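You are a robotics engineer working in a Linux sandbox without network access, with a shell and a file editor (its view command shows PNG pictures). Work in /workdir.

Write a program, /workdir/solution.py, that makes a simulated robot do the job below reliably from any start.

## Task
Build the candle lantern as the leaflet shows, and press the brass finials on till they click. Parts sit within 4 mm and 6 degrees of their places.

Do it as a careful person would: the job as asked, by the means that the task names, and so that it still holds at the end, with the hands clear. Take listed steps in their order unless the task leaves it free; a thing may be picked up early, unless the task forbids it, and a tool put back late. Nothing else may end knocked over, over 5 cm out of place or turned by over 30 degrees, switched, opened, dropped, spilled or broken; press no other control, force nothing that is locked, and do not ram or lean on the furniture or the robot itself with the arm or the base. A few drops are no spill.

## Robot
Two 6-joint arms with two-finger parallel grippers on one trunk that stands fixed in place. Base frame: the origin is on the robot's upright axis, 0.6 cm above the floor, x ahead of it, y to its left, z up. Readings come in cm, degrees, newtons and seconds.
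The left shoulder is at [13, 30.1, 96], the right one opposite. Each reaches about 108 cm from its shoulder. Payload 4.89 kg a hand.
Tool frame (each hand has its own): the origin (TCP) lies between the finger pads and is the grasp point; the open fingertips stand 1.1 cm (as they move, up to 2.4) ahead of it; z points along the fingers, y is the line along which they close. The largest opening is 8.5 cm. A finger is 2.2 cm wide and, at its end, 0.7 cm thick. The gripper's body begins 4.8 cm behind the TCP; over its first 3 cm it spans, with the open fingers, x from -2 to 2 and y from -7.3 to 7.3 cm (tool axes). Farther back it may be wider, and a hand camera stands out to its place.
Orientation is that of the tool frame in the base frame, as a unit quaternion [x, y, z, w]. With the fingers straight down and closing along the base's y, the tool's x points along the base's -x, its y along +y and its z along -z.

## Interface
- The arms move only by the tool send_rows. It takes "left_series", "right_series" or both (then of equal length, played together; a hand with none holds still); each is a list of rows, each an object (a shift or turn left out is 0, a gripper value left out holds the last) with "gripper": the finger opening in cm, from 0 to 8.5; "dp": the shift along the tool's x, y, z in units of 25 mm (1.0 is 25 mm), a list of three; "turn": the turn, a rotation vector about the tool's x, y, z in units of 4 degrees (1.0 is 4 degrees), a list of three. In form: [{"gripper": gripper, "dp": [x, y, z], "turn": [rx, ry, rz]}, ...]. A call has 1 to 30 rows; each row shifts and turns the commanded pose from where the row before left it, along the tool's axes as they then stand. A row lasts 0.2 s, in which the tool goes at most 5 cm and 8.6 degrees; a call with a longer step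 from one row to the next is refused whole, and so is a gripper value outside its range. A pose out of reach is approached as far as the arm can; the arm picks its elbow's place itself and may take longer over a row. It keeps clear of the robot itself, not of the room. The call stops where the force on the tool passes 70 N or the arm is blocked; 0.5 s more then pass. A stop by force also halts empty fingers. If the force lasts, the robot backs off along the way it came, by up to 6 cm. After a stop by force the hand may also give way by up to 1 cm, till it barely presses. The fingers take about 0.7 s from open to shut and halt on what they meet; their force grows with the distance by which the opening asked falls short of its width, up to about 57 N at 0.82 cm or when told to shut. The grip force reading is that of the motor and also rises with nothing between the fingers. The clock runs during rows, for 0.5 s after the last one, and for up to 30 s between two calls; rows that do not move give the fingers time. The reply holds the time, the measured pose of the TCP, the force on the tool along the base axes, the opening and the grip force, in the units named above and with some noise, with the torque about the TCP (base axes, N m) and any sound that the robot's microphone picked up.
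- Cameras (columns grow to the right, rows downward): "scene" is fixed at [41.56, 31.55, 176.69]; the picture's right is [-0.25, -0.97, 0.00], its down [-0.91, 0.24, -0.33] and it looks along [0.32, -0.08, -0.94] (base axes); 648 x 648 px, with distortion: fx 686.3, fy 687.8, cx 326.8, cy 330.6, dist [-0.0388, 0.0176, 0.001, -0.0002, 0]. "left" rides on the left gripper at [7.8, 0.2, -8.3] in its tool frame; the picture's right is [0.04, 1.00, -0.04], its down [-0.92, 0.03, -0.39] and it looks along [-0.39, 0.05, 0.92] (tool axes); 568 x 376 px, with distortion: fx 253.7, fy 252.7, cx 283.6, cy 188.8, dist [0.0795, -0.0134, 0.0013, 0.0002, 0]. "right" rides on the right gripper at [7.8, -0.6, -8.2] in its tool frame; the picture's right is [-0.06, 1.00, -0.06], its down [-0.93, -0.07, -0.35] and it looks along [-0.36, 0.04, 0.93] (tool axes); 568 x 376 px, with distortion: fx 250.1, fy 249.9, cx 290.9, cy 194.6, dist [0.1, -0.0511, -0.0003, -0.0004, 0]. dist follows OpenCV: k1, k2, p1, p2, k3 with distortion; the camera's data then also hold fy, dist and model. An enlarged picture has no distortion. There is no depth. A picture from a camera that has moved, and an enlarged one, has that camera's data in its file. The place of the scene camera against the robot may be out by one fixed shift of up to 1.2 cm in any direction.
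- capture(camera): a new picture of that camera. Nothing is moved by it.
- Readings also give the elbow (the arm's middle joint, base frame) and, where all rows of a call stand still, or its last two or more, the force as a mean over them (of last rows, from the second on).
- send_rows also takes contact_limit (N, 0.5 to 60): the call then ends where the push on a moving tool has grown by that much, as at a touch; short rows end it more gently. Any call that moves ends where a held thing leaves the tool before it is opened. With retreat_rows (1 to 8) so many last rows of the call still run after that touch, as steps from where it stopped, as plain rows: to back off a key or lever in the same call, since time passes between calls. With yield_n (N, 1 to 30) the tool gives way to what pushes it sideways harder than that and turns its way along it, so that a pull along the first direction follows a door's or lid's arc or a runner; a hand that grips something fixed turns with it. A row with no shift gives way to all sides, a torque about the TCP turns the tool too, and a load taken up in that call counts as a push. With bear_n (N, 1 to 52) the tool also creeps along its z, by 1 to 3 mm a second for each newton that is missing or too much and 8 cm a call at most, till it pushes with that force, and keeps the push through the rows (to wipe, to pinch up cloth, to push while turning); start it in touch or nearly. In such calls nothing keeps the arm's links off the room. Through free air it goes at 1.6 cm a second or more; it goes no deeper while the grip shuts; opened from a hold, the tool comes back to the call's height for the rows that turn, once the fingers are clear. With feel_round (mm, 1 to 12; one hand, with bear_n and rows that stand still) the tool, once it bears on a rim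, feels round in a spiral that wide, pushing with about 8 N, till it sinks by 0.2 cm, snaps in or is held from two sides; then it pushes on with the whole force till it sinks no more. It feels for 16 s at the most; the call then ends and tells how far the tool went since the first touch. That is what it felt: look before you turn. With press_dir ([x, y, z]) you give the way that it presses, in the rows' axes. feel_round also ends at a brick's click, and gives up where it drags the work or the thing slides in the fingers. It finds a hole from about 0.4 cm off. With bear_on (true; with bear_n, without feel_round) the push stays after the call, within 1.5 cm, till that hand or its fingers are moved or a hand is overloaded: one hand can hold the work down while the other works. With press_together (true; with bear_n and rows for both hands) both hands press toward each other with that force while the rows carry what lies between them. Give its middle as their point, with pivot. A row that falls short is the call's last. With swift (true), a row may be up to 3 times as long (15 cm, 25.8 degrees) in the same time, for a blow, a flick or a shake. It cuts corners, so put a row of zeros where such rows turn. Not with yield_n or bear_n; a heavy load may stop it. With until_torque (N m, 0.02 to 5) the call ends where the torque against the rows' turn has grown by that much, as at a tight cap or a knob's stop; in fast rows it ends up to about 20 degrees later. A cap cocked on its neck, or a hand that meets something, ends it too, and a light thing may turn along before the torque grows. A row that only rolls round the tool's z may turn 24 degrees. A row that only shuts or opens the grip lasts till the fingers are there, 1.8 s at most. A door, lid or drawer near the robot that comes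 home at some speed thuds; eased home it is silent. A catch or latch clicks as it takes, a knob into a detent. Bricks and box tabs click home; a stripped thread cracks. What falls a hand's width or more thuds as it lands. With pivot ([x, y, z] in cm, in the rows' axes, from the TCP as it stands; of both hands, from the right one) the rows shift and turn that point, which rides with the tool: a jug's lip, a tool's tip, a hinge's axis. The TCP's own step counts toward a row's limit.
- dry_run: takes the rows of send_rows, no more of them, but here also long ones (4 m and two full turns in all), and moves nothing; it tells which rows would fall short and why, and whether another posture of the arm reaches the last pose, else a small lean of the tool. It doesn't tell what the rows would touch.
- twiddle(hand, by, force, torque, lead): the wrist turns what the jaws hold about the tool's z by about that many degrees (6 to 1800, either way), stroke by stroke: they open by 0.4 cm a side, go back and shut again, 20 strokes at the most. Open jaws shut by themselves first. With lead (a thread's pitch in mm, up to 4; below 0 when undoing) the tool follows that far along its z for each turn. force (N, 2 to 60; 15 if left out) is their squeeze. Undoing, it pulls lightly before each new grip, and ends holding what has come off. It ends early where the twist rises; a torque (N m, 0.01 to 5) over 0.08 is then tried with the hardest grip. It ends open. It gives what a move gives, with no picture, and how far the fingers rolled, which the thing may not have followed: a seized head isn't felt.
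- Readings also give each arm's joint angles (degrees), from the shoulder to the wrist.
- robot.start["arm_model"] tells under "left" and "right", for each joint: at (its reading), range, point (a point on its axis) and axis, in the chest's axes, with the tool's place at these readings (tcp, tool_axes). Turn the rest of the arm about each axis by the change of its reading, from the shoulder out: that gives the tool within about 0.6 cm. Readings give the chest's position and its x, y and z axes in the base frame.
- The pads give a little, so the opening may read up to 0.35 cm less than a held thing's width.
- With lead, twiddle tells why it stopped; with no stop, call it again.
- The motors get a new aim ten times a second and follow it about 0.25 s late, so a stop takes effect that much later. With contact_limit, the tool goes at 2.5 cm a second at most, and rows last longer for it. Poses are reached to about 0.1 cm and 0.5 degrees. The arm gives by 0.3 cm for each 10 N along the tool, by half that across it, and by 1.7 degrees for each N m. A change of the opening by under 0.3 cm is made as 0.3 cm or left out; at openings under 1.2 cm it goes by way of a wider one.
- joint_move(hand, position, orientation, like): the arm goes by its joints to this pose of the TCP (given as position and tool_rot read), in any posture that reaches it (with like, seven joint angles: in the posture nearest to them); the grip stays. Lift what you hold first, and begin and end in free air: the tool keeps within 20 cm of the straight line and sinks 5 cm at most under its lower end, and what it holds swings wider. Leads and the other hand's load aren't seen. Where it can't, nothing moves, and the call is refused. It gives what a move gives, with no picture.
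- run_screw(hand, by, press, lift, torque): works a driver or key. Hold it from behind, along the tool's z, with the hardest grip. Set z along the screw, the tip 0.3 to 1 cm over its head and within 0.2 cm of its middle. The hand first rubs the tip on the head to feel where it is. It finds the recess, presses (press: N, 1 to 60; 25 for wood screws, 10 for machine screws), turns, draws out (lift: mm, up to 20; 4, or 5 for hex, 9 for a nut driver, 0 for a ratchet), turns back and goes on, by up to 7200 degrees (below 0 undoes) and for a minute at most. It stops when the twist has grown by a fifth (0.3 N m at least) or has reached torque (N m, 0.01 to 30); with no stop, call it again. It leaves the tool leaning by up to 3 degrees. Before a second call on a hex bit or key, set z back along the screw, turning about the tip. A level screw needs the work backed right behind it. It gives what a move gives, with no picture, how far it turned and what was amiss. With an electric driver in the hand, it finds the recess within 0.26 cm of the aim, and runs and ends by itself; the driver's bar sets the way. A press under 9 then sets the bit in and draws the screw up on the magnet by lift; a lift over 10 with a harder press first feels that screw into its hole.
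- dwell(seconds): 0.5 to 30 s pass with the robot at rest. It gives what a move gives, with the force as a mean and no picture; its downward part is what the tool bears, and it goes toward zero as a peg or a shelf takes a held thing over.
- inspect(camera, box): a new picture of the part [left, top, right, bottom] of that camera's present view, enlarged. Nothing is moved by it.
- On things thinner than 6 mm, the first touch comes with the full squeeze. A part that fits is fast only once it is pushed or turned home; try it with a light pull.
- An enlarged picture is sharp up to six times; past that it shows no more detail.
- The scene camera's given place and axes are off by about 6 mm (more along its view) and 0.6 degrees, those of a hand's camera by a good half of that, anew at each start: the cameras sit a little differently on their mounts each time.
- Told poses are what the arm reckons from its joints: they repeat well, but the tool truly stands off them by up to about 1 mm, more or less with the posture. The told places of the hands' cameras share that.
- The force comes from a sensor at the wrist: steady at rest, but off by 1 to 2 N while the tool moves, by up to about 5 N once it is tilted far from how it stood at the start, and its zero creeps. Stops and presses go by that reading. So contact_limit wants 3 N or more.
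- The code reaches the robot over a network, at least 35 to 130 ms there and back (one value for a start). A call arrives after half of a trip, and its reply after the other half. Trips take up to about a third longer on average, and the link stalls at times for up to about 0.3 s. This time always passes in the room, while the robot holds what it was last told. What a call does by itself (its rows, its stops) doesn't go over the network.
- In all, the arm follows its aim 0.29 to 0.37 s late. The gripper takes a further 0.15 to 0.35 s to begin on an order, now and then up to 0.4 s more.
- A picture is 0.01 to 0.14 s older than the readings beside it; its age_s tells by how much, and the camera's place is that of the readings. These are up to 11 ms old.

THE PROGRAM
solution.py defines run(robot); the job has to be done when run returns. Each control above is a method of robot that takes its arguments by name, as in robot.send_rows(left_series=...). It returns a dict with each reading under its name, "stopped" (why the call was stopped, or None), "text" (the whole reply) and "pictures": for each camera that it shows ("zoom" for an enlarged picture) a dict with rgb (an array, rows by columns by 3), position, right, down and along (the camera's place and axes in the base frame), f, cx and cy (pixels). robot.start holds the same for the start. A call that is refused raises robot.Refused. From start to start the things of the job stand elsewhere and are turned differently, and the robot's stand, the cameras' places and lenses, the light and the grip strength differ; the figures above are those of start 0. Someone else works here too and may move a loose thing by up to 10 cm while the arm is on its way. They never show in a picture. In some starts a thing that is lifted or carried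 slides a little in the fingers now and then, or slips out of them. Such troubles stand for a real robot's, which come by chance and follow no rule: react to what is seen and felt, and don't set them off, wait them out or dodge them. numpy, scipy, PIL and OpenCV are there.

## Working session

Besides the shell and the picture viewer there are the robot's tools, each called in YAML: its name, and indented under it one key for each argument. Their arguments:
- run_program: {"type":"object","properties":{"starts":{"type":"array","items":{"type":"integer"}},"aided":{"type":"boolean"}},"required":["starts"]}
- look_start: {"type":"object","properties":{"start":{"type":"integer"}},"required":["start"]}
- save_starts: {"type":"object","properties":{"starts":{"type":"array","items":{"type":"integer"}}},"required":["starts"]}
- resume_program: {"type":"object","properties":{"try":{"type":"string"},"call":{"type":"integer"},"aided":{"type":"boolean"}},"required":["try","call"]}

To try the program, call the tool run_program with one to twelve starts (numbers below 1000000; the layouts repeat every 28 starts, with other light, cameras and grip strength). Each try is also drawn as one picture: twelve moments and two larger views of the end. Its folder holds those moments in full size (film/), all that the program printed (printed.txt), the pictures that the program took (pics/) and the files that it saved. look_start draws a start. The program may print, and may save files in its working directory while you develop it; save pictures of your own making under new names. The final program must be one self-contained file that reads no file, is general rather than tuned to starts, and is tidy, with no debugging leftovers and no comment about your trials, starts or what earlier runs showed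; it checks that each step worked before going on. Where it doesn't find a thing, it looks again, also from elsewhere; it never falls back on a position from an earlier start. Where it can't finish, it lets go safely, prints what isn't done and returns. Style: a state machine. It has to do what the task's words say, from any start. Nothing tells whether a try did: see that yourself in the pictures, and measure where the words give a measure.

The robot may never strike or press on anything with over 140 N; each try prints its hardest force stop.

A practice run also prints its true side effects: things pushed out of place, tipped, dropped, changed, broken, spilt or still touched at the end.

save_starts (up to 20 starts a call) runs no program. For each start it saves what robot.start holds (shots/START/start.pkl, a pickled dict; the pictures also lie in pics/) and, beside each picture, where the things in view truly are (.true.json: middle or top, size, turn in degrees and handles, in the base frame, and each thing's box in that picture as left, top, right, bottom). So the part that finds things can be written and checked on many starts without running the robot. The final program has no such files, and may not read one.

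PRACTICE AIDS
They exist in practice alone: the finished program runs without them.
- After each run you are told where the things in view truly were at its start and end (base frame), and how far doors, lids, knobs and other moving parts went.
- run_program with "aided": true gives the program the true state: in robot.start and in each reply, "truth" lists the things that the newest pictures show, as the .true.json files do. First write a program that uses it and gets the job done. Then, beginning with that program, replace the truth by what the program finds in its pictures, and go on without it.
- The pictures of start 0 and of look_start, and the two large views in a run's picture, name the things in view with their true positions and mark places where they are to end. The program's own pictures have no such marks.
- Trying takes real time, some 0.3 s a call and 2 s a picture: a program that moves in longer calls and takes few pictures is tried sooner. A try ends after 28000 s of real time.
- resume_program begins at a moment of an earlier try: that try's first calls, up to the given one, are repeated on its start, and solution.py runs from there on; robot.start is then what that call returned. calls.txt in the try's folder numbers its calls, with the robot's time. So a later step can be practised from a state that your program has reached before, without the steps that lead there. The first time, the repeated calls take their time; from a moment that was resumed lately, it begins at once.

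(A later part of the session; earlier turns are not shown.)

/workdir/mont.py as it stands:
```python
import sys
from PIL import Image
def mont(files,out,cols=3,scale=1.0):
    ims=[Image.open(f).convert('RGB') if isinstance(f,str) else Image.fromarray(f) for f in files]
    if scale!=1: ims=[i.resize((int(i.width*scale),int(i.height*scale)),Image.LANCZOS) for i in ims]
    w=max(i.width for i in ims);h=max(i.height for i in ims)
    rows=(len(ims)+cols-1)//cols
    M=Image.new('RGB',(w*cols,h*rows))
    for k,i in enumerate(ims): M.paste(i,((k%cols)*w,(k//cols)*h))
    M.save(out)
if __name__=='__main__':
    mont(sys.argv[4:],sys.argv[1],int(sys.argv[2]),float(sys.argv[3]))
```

View /workdir/tmp/a.png

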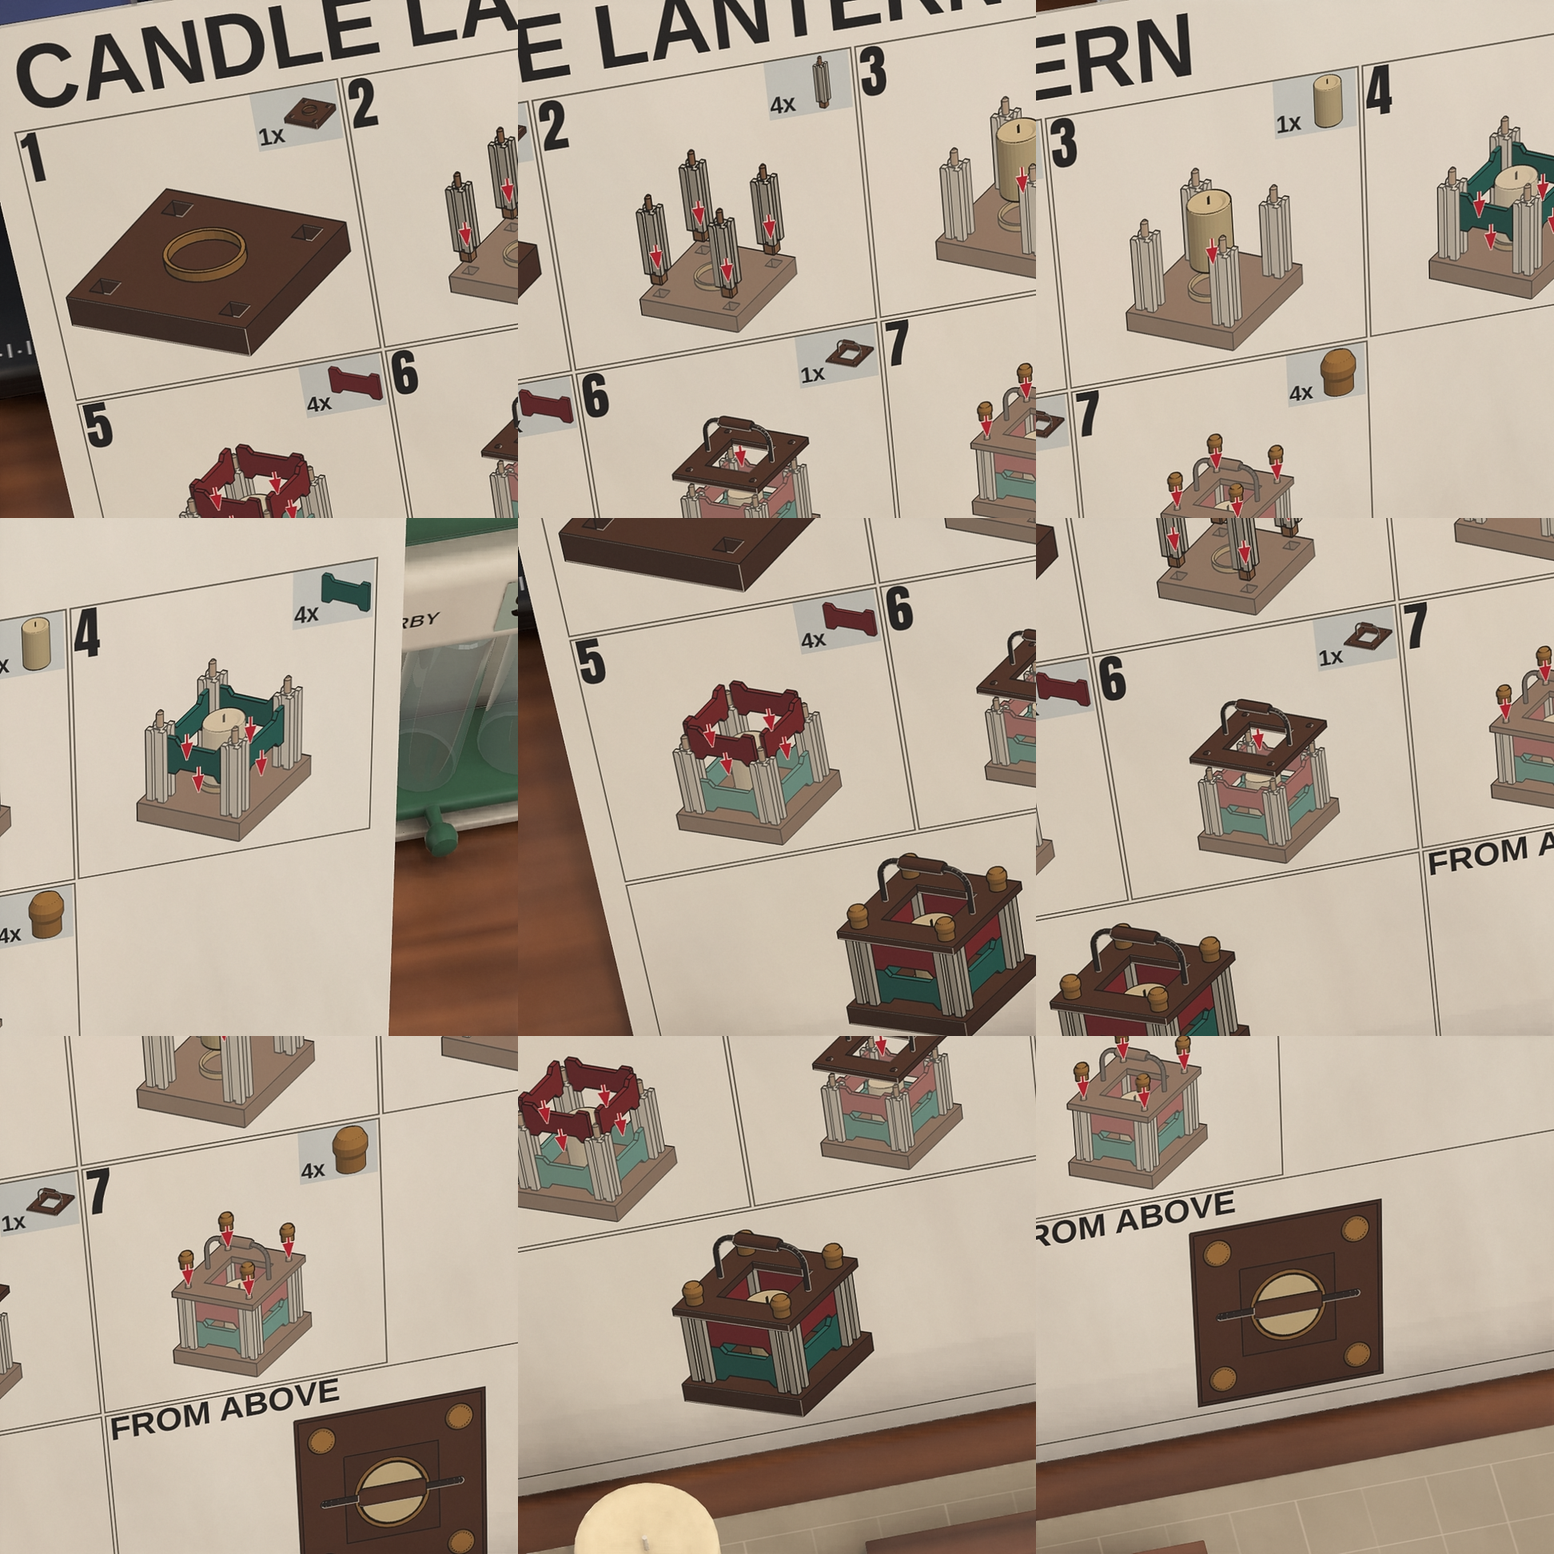

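View /workdir/tmp/b.png

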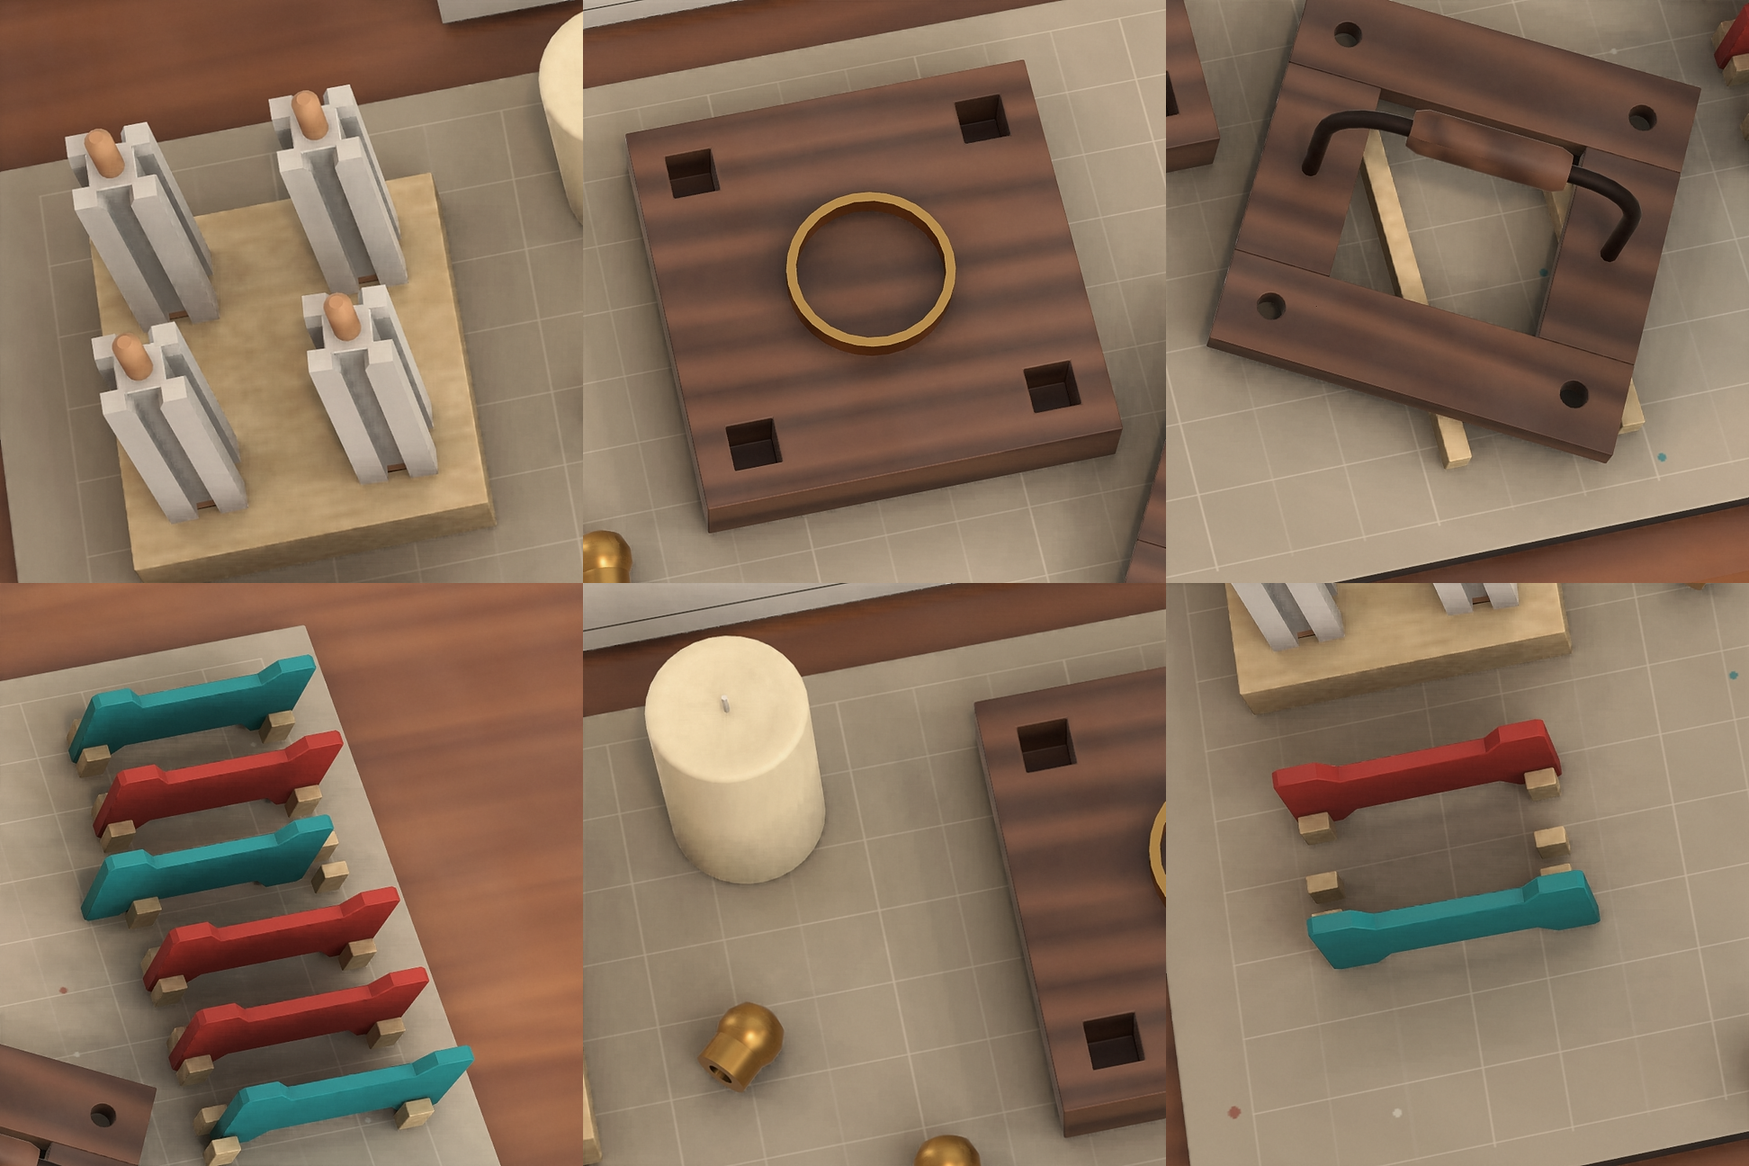

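```bash
cd /workdir; python3 mont.py tmp/a.png 3 1 shots/{1,2,3,4,5,6}/pics/000_scene.png;  python3 mont.py tmp/b.png 3 1 shots/{7,8,9,10,11,0}/pics/000_scene.png; python3 -c "
import json,pickle
for s in range(12):
    t=json.load(open(f'shots/{s}/pics/000_scene.true.json'))['things']
    st=pickle.load(open(f'shots/{s}/start.pkl','rb'))
    print(s,st['left_position'],st['right_position'],st['pictures']['scene']['position'],st['pictures']['scene']['f'],st['chest position'])
    seen={}
    for x in t: seen.setdefault(x['name'],[]).append(x)
    for n,l in seen.items(): print('   ',n,l[0]['size'],l[0]['foot_top_z'],[(*x['centre'][:2],x['yaw'],x['tilt']) for x in l])
"
```

```text
0 [38.82, 45.88, 109.9] [55.98, -2.64, 108.49] [ 41.56  31.55 176.69] 686.3 [0.0, -0.01, 95.99]
    grooved post [2.3, 2.3, 12.2] [76.9, 89.1] [(89.4, 44.8, 87.0, 0), (89.1, 39.1, 87.0, 0), (83.2, 45.1, 88.0, 0), (82.9, 39.4, 174.0, 0)]
    teal slat [8.4, 0.6, 4.3] [76.5, 80.8] [(72.0, 42.4, -94.0, 0), (82.5, -10.1, 87.0, 0), (72.8, -11.6, 87.0, 0), (88.9, -11.9, -93.0, 0)]
    red slat [8.4, 0.6, 4.3] [76.5, 80.8] [(76.9, 42.6, -93.0, 0), (79.2, -11.4, 87.0, 0), (76.0, -11.2, 87.0, 0), (85.7, -11.7, -93.0, 0)]
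    pillar candle [4.7, 4.7, 7.4] [76.5, 83.9] [(90.4, 30.5, 78.0, 0)]
    lantern top [13.1, 13.1, 6.9] [77.4, 84.3] [(72.8, 3.4, 58.0, 0)]
    brass finial [2.0, 2.0, 2.4] [76.5, 78.5] [(82.7, 32.3, 129.0, 90), (69.6, 21.5, 83.0, 90)]
1 [62.59, 46.41, 108.5] [55.43, -8.45, 101.09] [ 55.3   28.27 177.31] 569.2 [-0.0, 0.01, 96.0]
    grooved post [2.3, 2.3, 12.5] [77.2, 89.7] [(90.6, 47.2, -91.0, 0), (90.5, 41.3, -91.0, 0), (84.3, 47.3, -90.0, 0), (84.2, 41.5, -90.0, 0)]
    teal slat [8.6, 0.6, 4.4] [78.1, 79.5] [(90.0, -10.7, -91.0, 80), (83.4, -10.6, -91.0, 80), (73.5, -10.4, -91.0, 113), (76.0, 44.5, -91.0, 74)]
    red slat [8.6, 0.6, 4.4] [78.1, 79.5] [(86.7, -10.6, -91.0, 80), (80.1, -10.5, -91.0, 79), (76.9, -10.5, -91.0, 73), (72.5, 44.6, -91.0, 114)]
    pillar candle [4.8, 4.8, 7.5] [76.8, 84.4] [(66.8, 34.6, -123.0, 0)]
    lantern top [13.4, 13.4, 7.0] [77.8, 84.8] [(74.1, 3.4, -91.0, 0)]
    brass finial [2.0, 2.0, 2.5] [76.3, 79.4] [(80.6, 38.1, 78.0, 84), (74.5, 27.8, -26.0, 82)]
2 [61.22, 47.63, 105.73] [66.88, -23.34, 106.79] [ 46.9   26.64 176.73] 569.7 [-0.01, -0.0, 96.0]
    grooved post [2.4, 2.4, 12.9] [77.1, 90.0] [(96.6, 29.6, 77.0, 0), (95.3, 23.8, 77.0, 0), (90.3, 31.0, 77.0, 0), (88.9, 25.2, 77.0, 0)]
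    teal slat [8.9, 0.6, 4.5] [76.7, 81.2] [(72.7, -26.2, -103.0, 0), (80.0, 30.3, 77.0, 0), (82.6, -28.5, 77.0, 0), (76.0, -27.0, -103.0, 0)]
    red slat [8.9, 0.6, 4.5] [76.7, 81.2] [(83.3, 29.5, 77.0, 0), (67.6, -27.0, -99.0, 0), (85.9, -29.2, -103.0, 0), (79.3, -27.7, 77.0, 0)]
    pillar candle [5.0, 5.0, 7.8] [76.7, 84.5] [(85.1, 16.2, -91.0, 0)]
    lantern top [13.8, 13.8, 7.2] [77.7, 84.9] [(69.5, -10.9, 150.0, 0)]
    brass finial [2.1, 2.1, 2.5] [76.7, 78.8] [(85.8, 36.3, 97.0, 90), (73.2, 3.4, -178.0, 90)]
3 [60.89, 27.67, 103.61] [66.1, -20.17, 103.13] [ 46.66  44.11 209.64] 835.1 [0.0, -0.0, 95.98]
    grooved post [2.3, 2.3, 12.2] [77.2, 89.4] [(93.5, 29.5, 84.0, 0), (92.6, 23.9, 81.0, 0), (87.4, 30.5, 81.0, 0), (86.5, 24.9, 81.0, 0)]
    teal slat [8.4, 0.6, 4.3] [76.9, 81.2] [(74.2, -24.7, -99.0, 0), (83.7, -26.2, -99.0, 0), (77.4, -25.2, -99.0, 0), (80.9, 28.6, 81.0, 0)]
    red slat [8.4, 0.6, 4.3] [76.9, 81.2] [(80.5, -25.7, -99.0, 0), (69.3, -24.4, -104.0, 0), (86.9, -26.8, -99.0, 0), (77.7, 29.2, 81.0, 0)]
    pillar candle [4.7, 4.7, 7.4] [75.3, 80.8] [(88.4, 44.0, 173.0, 90)]
    lantern top [13.1, 13.1, 6.9] [77.8, 84.7] [(71.3, -10.5, 160.0, 0)]
    brass finial [2.0, 2.0, 2.4] [76.9, 78.8] [(88.2, 18.7, 124.0, 90), (72.7, -1.3, -50.0, 90)]
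4 [50.84, 32.38, 103.38] [54.95, -11.3, 107.13] [ 47.98  23.59 178.58] 641.9 [-0.01, 0.01, 95.99]
    grooved post [2.4, 2.4, 12.8] [78.2, 91.0] [(86.5, 47.2, 92.0, 0), (86.7, 41.3, 88.0, 0), (80.0, 46.9, -84.0, 0), (80.3, 41.0, 92.0, 0)]
    teal slat [8.8, 0.6, 4.5] [77.8, 82.4] [(91.4, -12.0, 92.0, 0), (70.4, 43.6, 92.0, 0), (77.9, -12.5, 92.0, 0), (88.0, -12.1, 92.0, 0)]
    red slat [8.8, 0.6, 4.5] [77.8, 82.4] [(81.3, -12.4, -88.0, 0), (75.5, 42.6, -81.0, 0), (74.6, -12.6, -88.0, 0), (84.7, -12.2, 92.0, 0)]
    pillar candle [5.0, 5.0, 7.7] [77.8, 85.6] [(66.0, 42.6, 2.0, 0)]
    lantern top [13.7, 13.7, 7.2] [78.8, 86.0] [(70.0, 2.3, 116.0, 0)]
    brass finial [2.1, 2.1, 2.5] [77.8, 79.9] [(90.2, 34.7, 166.0, 90), (68.4, 29.9, -172.0, 90)]
5 [60.84, 31.91, 110.47] [54.4, -13.84, 110.77] [ 38.97  14.96 173.34] 641.8 [-0.01, 0.01, 95.99]
    grooved post [2.3, 2.3, 12.2] [77.2, 89.4] [(91.5, 27.7, -97.0, 0), (90.7, 22.1, 82.0, 0), (85.4, 28.6, 82.0, 0), (84.6, 23.0, -100.0, 0)]
    red slat [8.4, 0.6, 4.3] [76.8, 81.2] [(82.5, -28.1, 82.0, 0), (69.8, -26.3, -98.0, 0), (78.9, 26.7, -98.0, 0), (73.0, -26.8, -98.0, 0)]
    teal slat [8.4, 0.6, 4.3] [76.8, 81.2] [(74.1, 25.8, -115.0, 0), (76.2, -27.2, -98.0, 0), (79.3, -27.7, 82.0, 0), (87.3, -28.2, -97.0, 0)]
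    pillar candle [4.7, 4.7, 7.4] [76.8, 84.2] [(69.2, 24.8, 166.0, 0)]
    lantern top [13.1, 13.1, 6.9] [77.8, 84.7] [(68.9, -13.6, 81.0, 0)]
    brass finial [2.0, 2.0, 2.4] [76.8, 78.8] [(83.4, 14.8, 18.0, 90), (78.9, 10.3, 107.0, 0)]
6 [49.47, 34.14, 110.87] [55.82, -5.02, 109.59] [ 41.85  30.77 209.82] 843.4 [0.0, 0.02, 96.0]
    grooved post [2.3, 2.3, 12.1] [76.7, 88.8] [(88.3, 50.3, 91.0, 0), (88.4, 44.7, 91.0, 0), (82.2, 50.2, 91.0, 0), (82.3, 44.6, 91.0, 0)]
    red slat [8.4, 0.6, 4.3] [76.3, 80.6] [(91.7, -5.8, 91.0, 0), (72.9, 47.2, 91.0, 0), (85.3, -6.0, -89.0, 0), (75.7, -6.1, 91.0, 0)]
    teal slat [8.4, 0.6, 4.3] [76.3, 80.6] [(88.5, -5.9, 91.0, 0), (82.1, -6.0, -89.0, 0), (78.9, -6.1, 91.0, 0), (76.1, 47.3, 91.0, 0)]
    pillar candle [4.7, 4.7, 7.3] [76.3, 83.6] [(66.9, 48.0, -166.0, 0)]
    lantern top [13.0, 13.0, 6.8] [77.2, 84.0] [(72.3, 6.9, 22.0, 0)]
    brass finial [2.0, 2.0, 2.4] [76.3, 78.3] [(92.9, 42.7, -51.0, 90), (79.8, 33.4, 126.0, 90)]
7 [40.43, 50.46, 108.72] [55.94, -2.87, 101.62] [ 40.64  51.17 175.23] 544.6 [0.01, 0.01, 96.0]
    grooved post [2.4, 2.4, 12.8] [77.3, 90.1] [(83.3, 61.4, 94.0, 0), (83.8, 55.4, 94.0, 0), (76.9, 60.9, 94.0, 0), (77.3, 54.9, -84.0, 0)]
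    teal slat [8.9, 0.6, 4.5] [76.9, 81.4] [(81.0, 2.8, -95.0, 0), (83.4, 1.7, 94.0, 0), (88.2, 0.3, -84.0, 0), (70.6, 57.4, 94.0, 0)]
    red slat [8.9, 0.6, 4.5] [76.9, 81.4] [(73.3, 1.0, -86.0, 0), (90.2, 2.2, -86.0, 0), (76.7, 1.2, 94.0, 0), (65.1, 57.0, 95.0, 0)]
    pillar candle [5.0, 5.0, 7.8] [76.9, 84.7] [(67.0, 64.3, -174.0, 0)]
    lantern top [13.7, 13.7, 7.2] [77.9, 85.1] [(69.1, 13.7, 132.0, 0)]
    brass finial [2.1, 2.1, 2.5] [76.9, 79.0] [(80.9, 48.6, -123.0, 90), (70.4, 39.5, 62.0, 90)]
8 [34.49, 51.84, 109.01] [44.26, -43.31, 103.06] [ 41.14  -2.13 200.32] 829.4 [-0.01, -0.01, 96.01]
    grooved post [2.4, 2.4, 12.8] [78.5, 91.3] [(72.1, 76.7, 105.0, 0), (73.6, 70.9, 105.0, 0), (65.8, 75.0, 105.0, 0), (67.3, 69.3, 105.0, 0)]
    teal slat [8.9, 0.6, 4.5] [78.1, 82.6] [(76.7, 16.3, 105.0, 0), (79.4, 19.0, -77.0, 0), (74.9, 15.6, 104.0, 0), (60.3, 70.5, 105.0, 0)]
    red slat [8.9, 0.6, 4.5] [78.1, 82.6] [(86.0, 20.3, 102.0, 0), (83.2, 18.0, -75.0, 0), (89.8, 19.8, 105.0, 0), (55.7, 68.1, 94.0, 0)]
    pillar candle [5.0, 5.0, 7.8] [78.1, 85.8] [(74.1, 62.3, -106.0, 0)]
    lantern top [13.7, 13.7, 7.2] [79.1, 86.3] [(66.9, 28.7, 121.0, 0)]
    brass finial [2.1, 2.1, 2.5] [78.1, 80.2] [(67.2, 62.4, -28.0, 90), (61.5, 45.9, 42.0, 90)]
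9 [62.34, 26.78, 111.89] [54.67, -12.31, 111.47] [ 48.98  -6.02 176.94] 596.0 [-0.01, -0.0, 95.98]
    grooved post [2.4, 2.4, 12.9] [78.4, 91.3] [(96.5, 38.5, 80.0, 0), (95.4, 32.6, 80.0, 0), (90.1, 39.6, 80.0, 0), (89.0, 33.7, 80.0, 0)]
    teal slat [8.9, 0.6, 4.5] [78.0, 82.5] [(88.2, -20.8, 80.0, 0), (78.2, -19.0, -100.0, 0), (74.8, -18.3, 80.0, 0), (83.2, 37.9, -100.0, 0)]
    red slat [8.9, 0.6, 4.5] [78.0, 82.5] [(83.4, -20.2, 81.0, 0), (81.5, -19.6, -100.0, 0), (69.9, -17.3, 75.0, 0), (79.8, 38.5, 80.0, 0)]
    pillar candle [5.0, 5.0, 7.8] [78.0, 85.8] [(72.7, 23.3, 123.0, 0)]
    lantern top [13.8, 13.8, 7.2] [79.0, 86.2] [(73.1, -4.6, 177.0, 0)]
    brass finial [2.1, 2.1, 2.5] [77.8, 80.2] [(97.3, 26.6, 116.0, 83), (78.7, 23.2, 32.0, 83)]
10 [56.95, 28.16, 109.73] [53.51, -16.83, 106.94] [ 41.77   3.75 174.36] 603.4 [-0.01, 0.01, 96.0]
    grooved post [2.2, 2.2, 12.0] [78.0, 90.1] [(95.9, 37.2, 81.0, 0), (95.0, 31.7, -13.0, 0), (89.9, 38.1, -9.0, 0), (89.1, 32.6, 169.0, 0)]
    teal slat [8.3, 0.6, 4.2] [77.7, 81.9] [(86.5, -16.2, -100.0, 0), (83.5, 36.3, -99.0, 0), (71.6, -16.5, 81.0, 0), (80.4, 36.8, -99.0, 0)]
    red slat [8.3, 0.6, 4.2] [77.7, 81.9] [(89.4, -18.3, -99.0, 0), (83.0, -18.6, -100.0, 0), (76.9, -16.3, 81.0, 0), (81.4, -15.4, -112.0, 0)]
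    pillar candle [4.7, 4.7, 7.3] [77.7, 84.9] [(70.1, 30.3, 24.0, 0)]
    lantern top [12.9, 12.9, 6.8] [78.6, 85.4] [(73.2, -3.7, 88.0, 0)]
    brass finial [2.0, 2.0, 2.4] [77.7, 79.6] [(100.6, 31.5, -70.0, 90), (79.6, 24.0, -123.0, 90)]
11 [43.44, 45.91, 109.45] [43.75, -46.79, 111.48] [ 44.18  16.87 199.73] 801.8 [-0.01, 0.0, 96.0]
    grooved post [2.3, 2.3, 12.2] [77.6, 89.8] [(84.4, 64.1, 96.0, 0), (85.0, 58.4, 96.0, 0), (78.2, 63.4, -82.0, 0), (78.9, 57.8, 96.0, 0)]
    red slat [8.4, 0.6, 4.3] [77.3, 81.6] [(86.5, 7.5, 96.0, 0), (72.4, 59.9, -84.0, 0), (89.7, 7.8, 96.0, 0), (69.3, 59.6, 96.0, 0)]
    teal slat [8.4, 0.6, 4.3] [77.3, 81.6] [(92.9, 8.2, 96.0, 0), (80.1, 6.8, 96.0, 0), (76.9, 6.4, 96.0, 0), (83.3, 7.1, -84.0, 0)]
    pillar candle [4.7, 4.7, 7.4] [77.3, 84.6] [(83.0, 48.1, 117.0, 0)]
    lantern top [13.0, 13.0, 6.9] [78.2, 85.1] [(72.3, 20.1, -130.0, 0)]
    brass finial [2.0, 2.0, 2.4] [77.3, 79.7] [(72.9, 52.8, 133.0, 0), (73.7, 44.0, 24.0, 90)]
```

View /workdir/tmp/a.png

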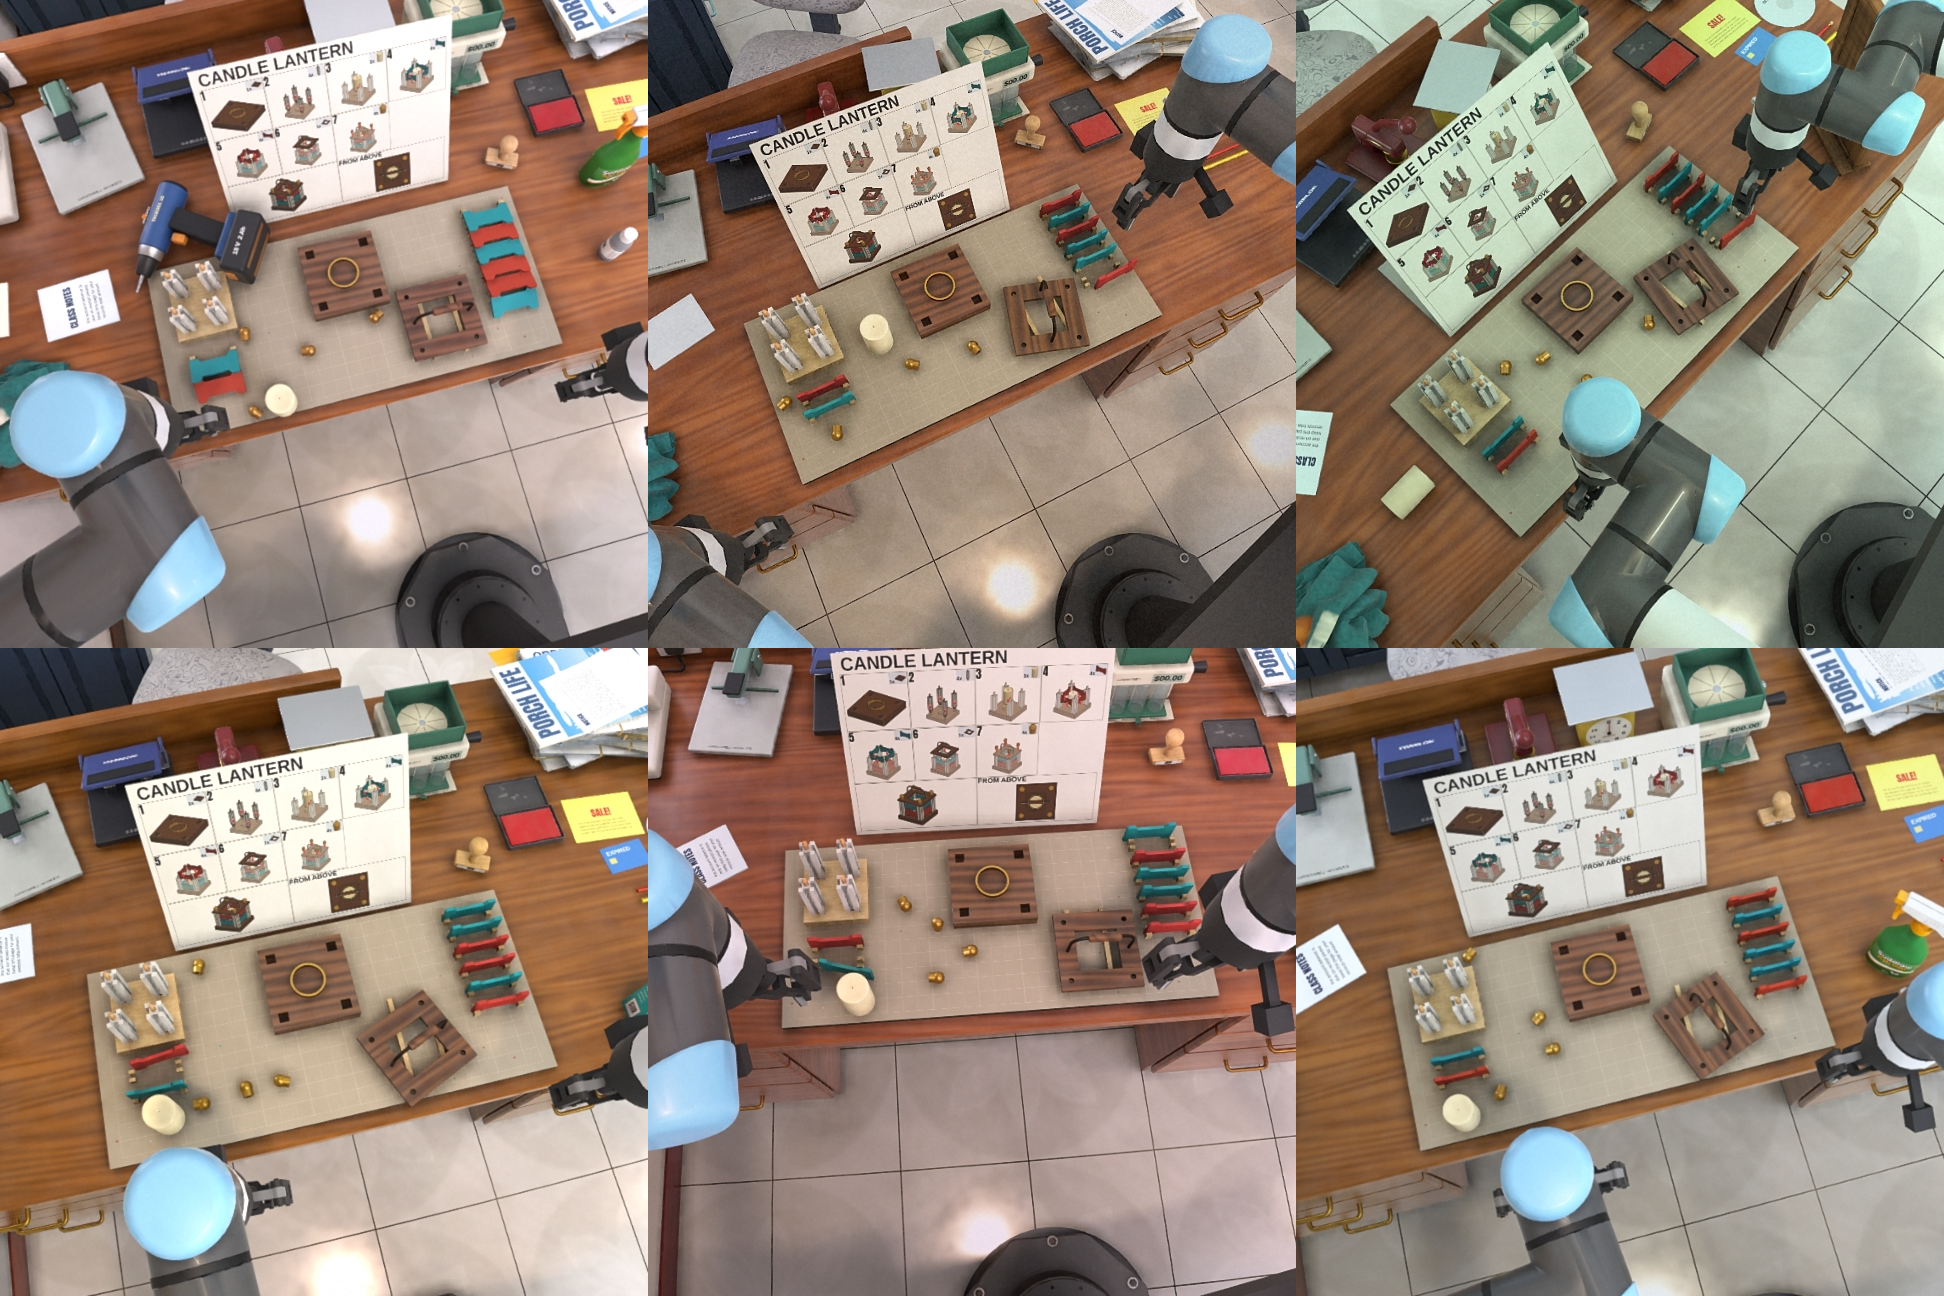

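View /workdir/tmp/b.png

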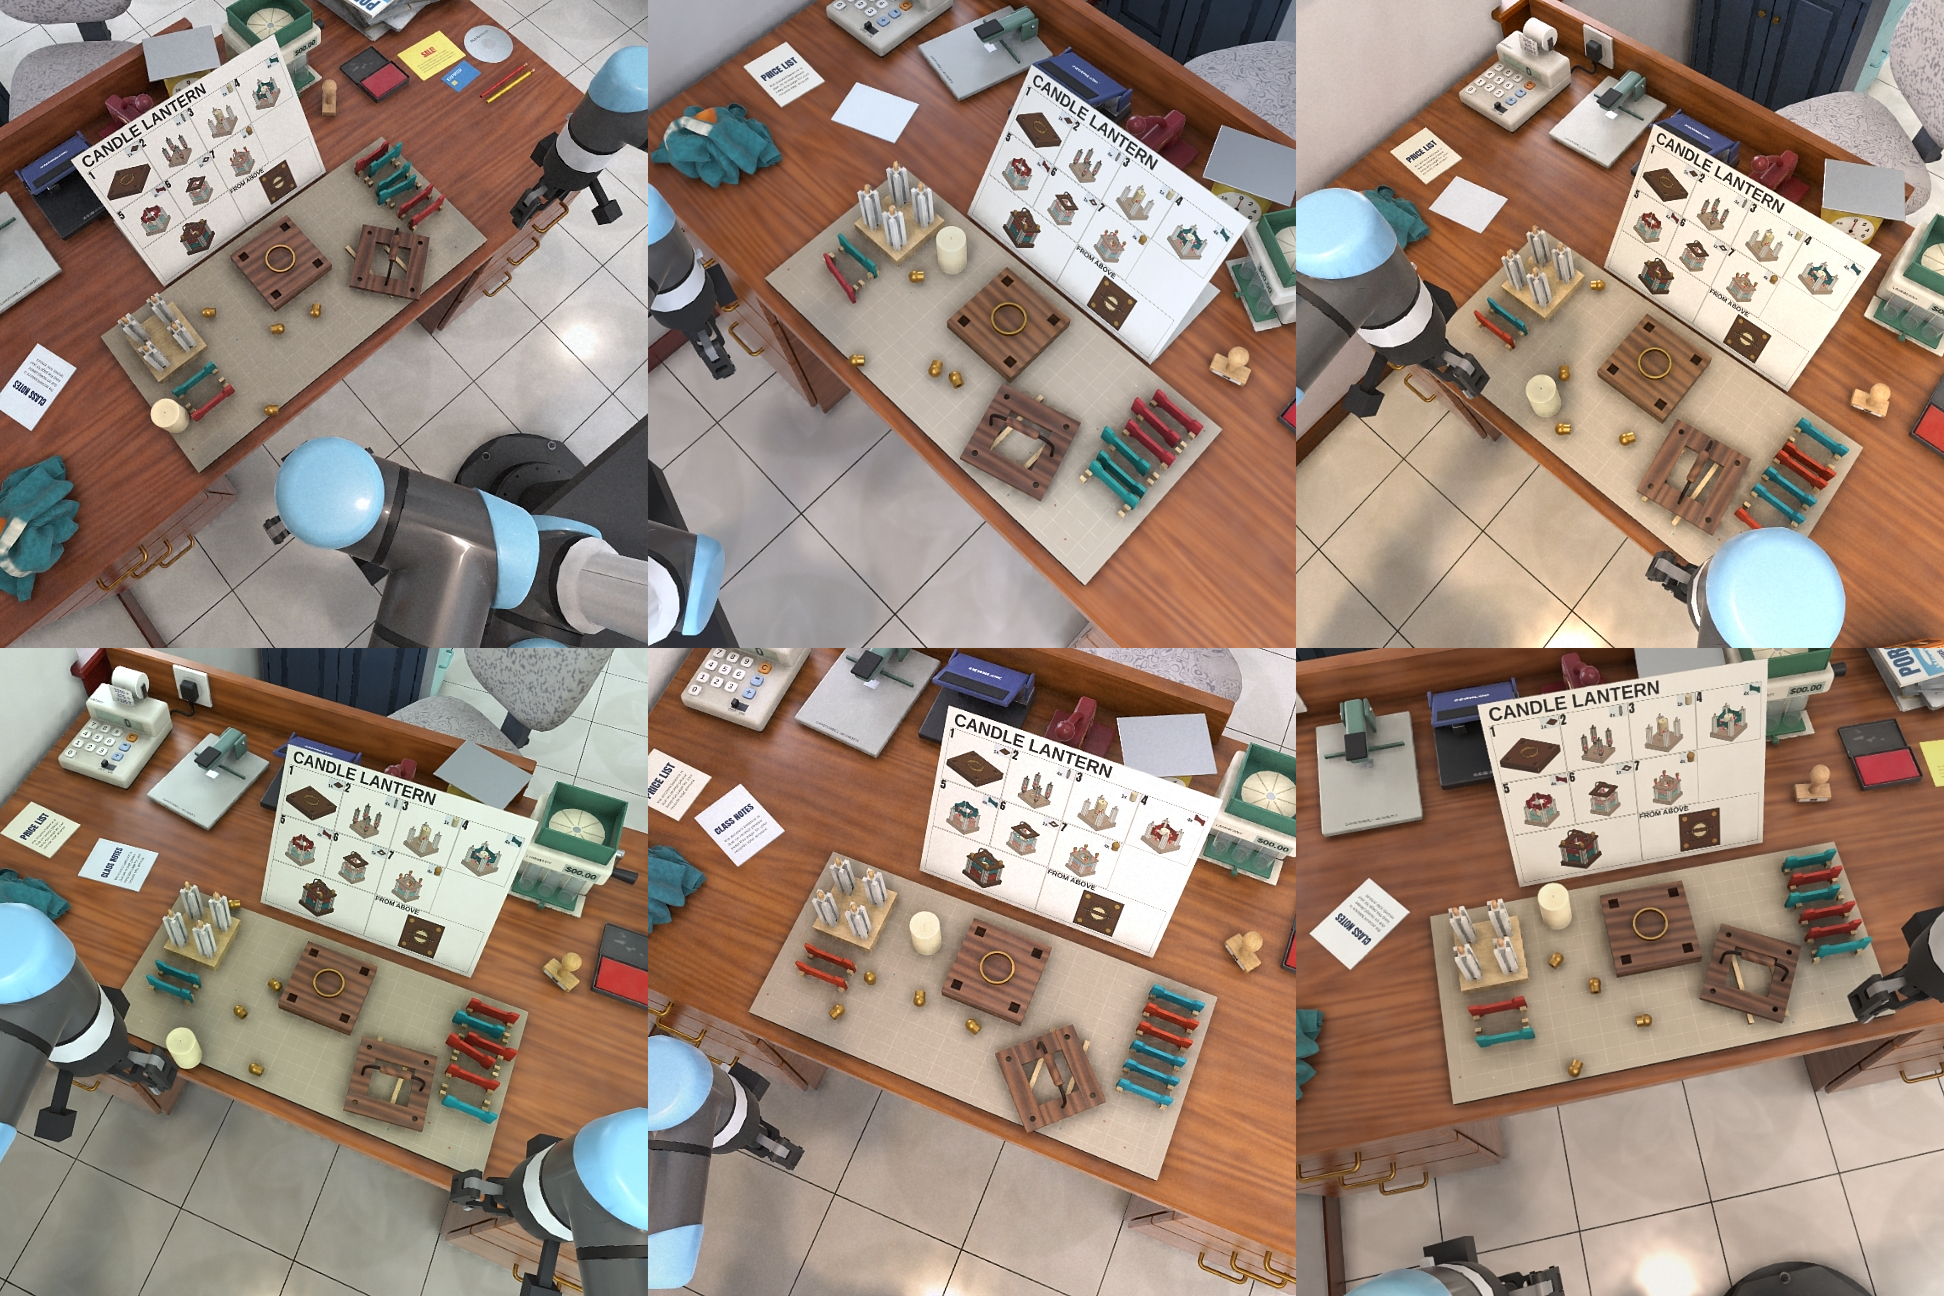

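save_starts:
  starts: [28,29,30,31,32,33,34,35,36,37,38,39,56,57,58,59,60,61,62,63]

```text
shots/28: start.pkl, pics/000_scene.true.json, pics/000_right.true.json, pics/000_left.true.json
shots/29: start.pkl, pics/000_scene.true.json, pics/000_right.true.json, pics/000_left.true.json
shots/30: start.pkl, pics/000_scene.true.json, pics/000_right.true.json, pics/000_left.true.json
shots/31: start.pkl, pics/000_scene.true.json, pics/000_right.true.json, pics/000_left.true.json
shots/32: start.pkl, pics/000_scene.true.json, pics/000_right.true.json, pics/000_left.true.json
shots/33: start.pkl, pics/000_scene.true.json, pics/000_right.true.json, pics/000_left.true.json
shots/34: start.pkl, pics/000_scene.true.json, pics/000_right.true.json, pics/000_left.true.json
shots/35: start.pkl, pics/000_scene.true.json, pics/000_right.true.json, pics/000_left.true.json
shots/36: start.pkl, pics/000_scene.true.json, pics/000_right.true.json, pics/000_left.true.json
shots/37: start.pkl, pics/000_scene.true.json, pics/000_right.true.json, pics/000_left.true.json
shots/38: start.pkl, pics/000_scene.true.json, pics/000_right.true.json, pics/000_left.true.json
shots/39: start.pkl, pics/000_scene.true.json, pics/000_right.true.json, pics/000_left.true.json
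shots/56: start.pkl, pics/000_scene.true.json, pics/000_right.true.json, pics/000_left.true.json
shots/57: start.pkl, pics/000_scene.true.json, pics/000_right.true.json, pics/000_left.true.json
shots/58: start.pkl, pics/000_scene.true.json, pics/000_right.true.json, pics/000_left.true.json
shots/59: start.pkl, pics/000_scene.true.json, pics/000_right.true.json, pics/000_left.true.json
shots/60: start.pkl, pics/000_scene.true.json, pics/000_right.true.json, pics/000_left.true.json
shots/61: start.pkl, pics/000_scene.true.json, pics/000_right.true.json, pics/000_left.true.json
shots/62: start.pkl, pics/000_scene.true.json, pics/000_right.true.json, pics/000_left.true.json
shots/63: start.pkl, pics/000_scene.true.json, pics/000_right.true.json, pics/000_left.true.json
```

```bash
cd /workdir; cat > ortho.py <<'E'
import json,pickle,sys,numpy as np,cv2
from mont import mont
def project(p,P):
    d=P-p['position']; x=d@p['right']/(d@p['along']); y=d@p['down']/(d@p['along'])
    if 'dist' in p:
        k1,k2,p1,p2,k3=p['dist']; r=x*x+y*y; g=1+k1*r+k2*r*r+k3*r**3
        x,y=x*g+2*p1*x*y+p2*(r+2*x*x), y*g+p1*(r+2*y*y)+2*p2*x*y
    return np.stack([p['f']*x+p['cx'],p.get('fy',p['f'])*y+p['cy']],-1)
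ims=[]
for s in map(int,sys.argv[2:]):
    t=json.load(open(f'shots/{s}/pics/000_scene.true.json'))['things']
    st=pickle.load(open(f'shots/{s}/start.pkl','rb'));p=st['pictures']['scene']
    po=np.mean([x['centre'] for x in t if 'post' in x['name']],0); top=[x['centre'] for x in t if 'top' in x['name']][0]
    c=(po+top)/2
    X,Y=np.meshgrid(c[0]+27-np.arange(0,52,1/6),c[1]+42-np.arange(0,88,1/6),indexing='ij')
    uv=project(p,np.stack([X,Y,X*0+78],-1)).astype(np.float32)
    im=cv2.remap(p['rgb'],uv[...,0],uv[...,1],cv2.INTER_CUBIC); cv2.putText(im,str(s),(5,25),0,0.9,(255,255,0),2);ims.append(im)
    print(s,np.round(po,1),[(x['name'][:8],x['tilt']) for x in t if (x['tilt']>3)!=('finial' in x['name'])],[x['size'][2] for x in t if 'post' in x['name']][0])
mont(ims,sys.argv[1],4)
E
python3 ortho.py tmp/a.png {28..39} {56..63}
```

```text
28 [86.2 42.1 83. ] [] 12.2
29 [87.4 44.3 83.5] [('teal sla', 90), ('teal sla', 114), ('teal sla', 74), ('red slat', 90), ('red slat', 76), ('red slat', 76), ('red slat', 113)] 12.5
30 [92.8 27.4 83.5] [] 12.9
31 [90.  27.2 83.3] [('pillar c', 90)] 12.2
32 [83.4 44.1 84.6] [] 12.8
33 [88.1 25.4 83.3] [('brass fi', 0)] 12.2
34 [85.3 47.4 82.7] [] 12.1
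35 [80.3 58.2 83.7] [] 12.8
36 [69.7 73.  84.9] [] 12.8
37 [92.8 36.1 84.8] [] 12.9
38 [92.5 34.9 84.1] [] 12.0
39 [81.6 60.9 83.7] [('brass fi', 0)] 12.2
56 [86.2 42.1 83. ] [] 12.2
57 [87.5 44.3 83.5] [('teal sla', 80), ('teal sla', 80), ('teal sla', 114), ('teal sla', 24), ('red slat', 80), ('red slat', 79), ('red slat', 73)] 12.5
58 [92.8 27.4 83.5] [] 12.9
59 [90.  27.2 83.3] [('pillar c', 90)] 12.2
60 [83.4 44.1 84.6] [] 12.8
61 [88.1 25.4 83.3] [('brass fi', 0)] 12.2
62 [85.3 47.4 82.7] [] 12.1
63 [80.3 58.2 83.7] [] 12.8
```

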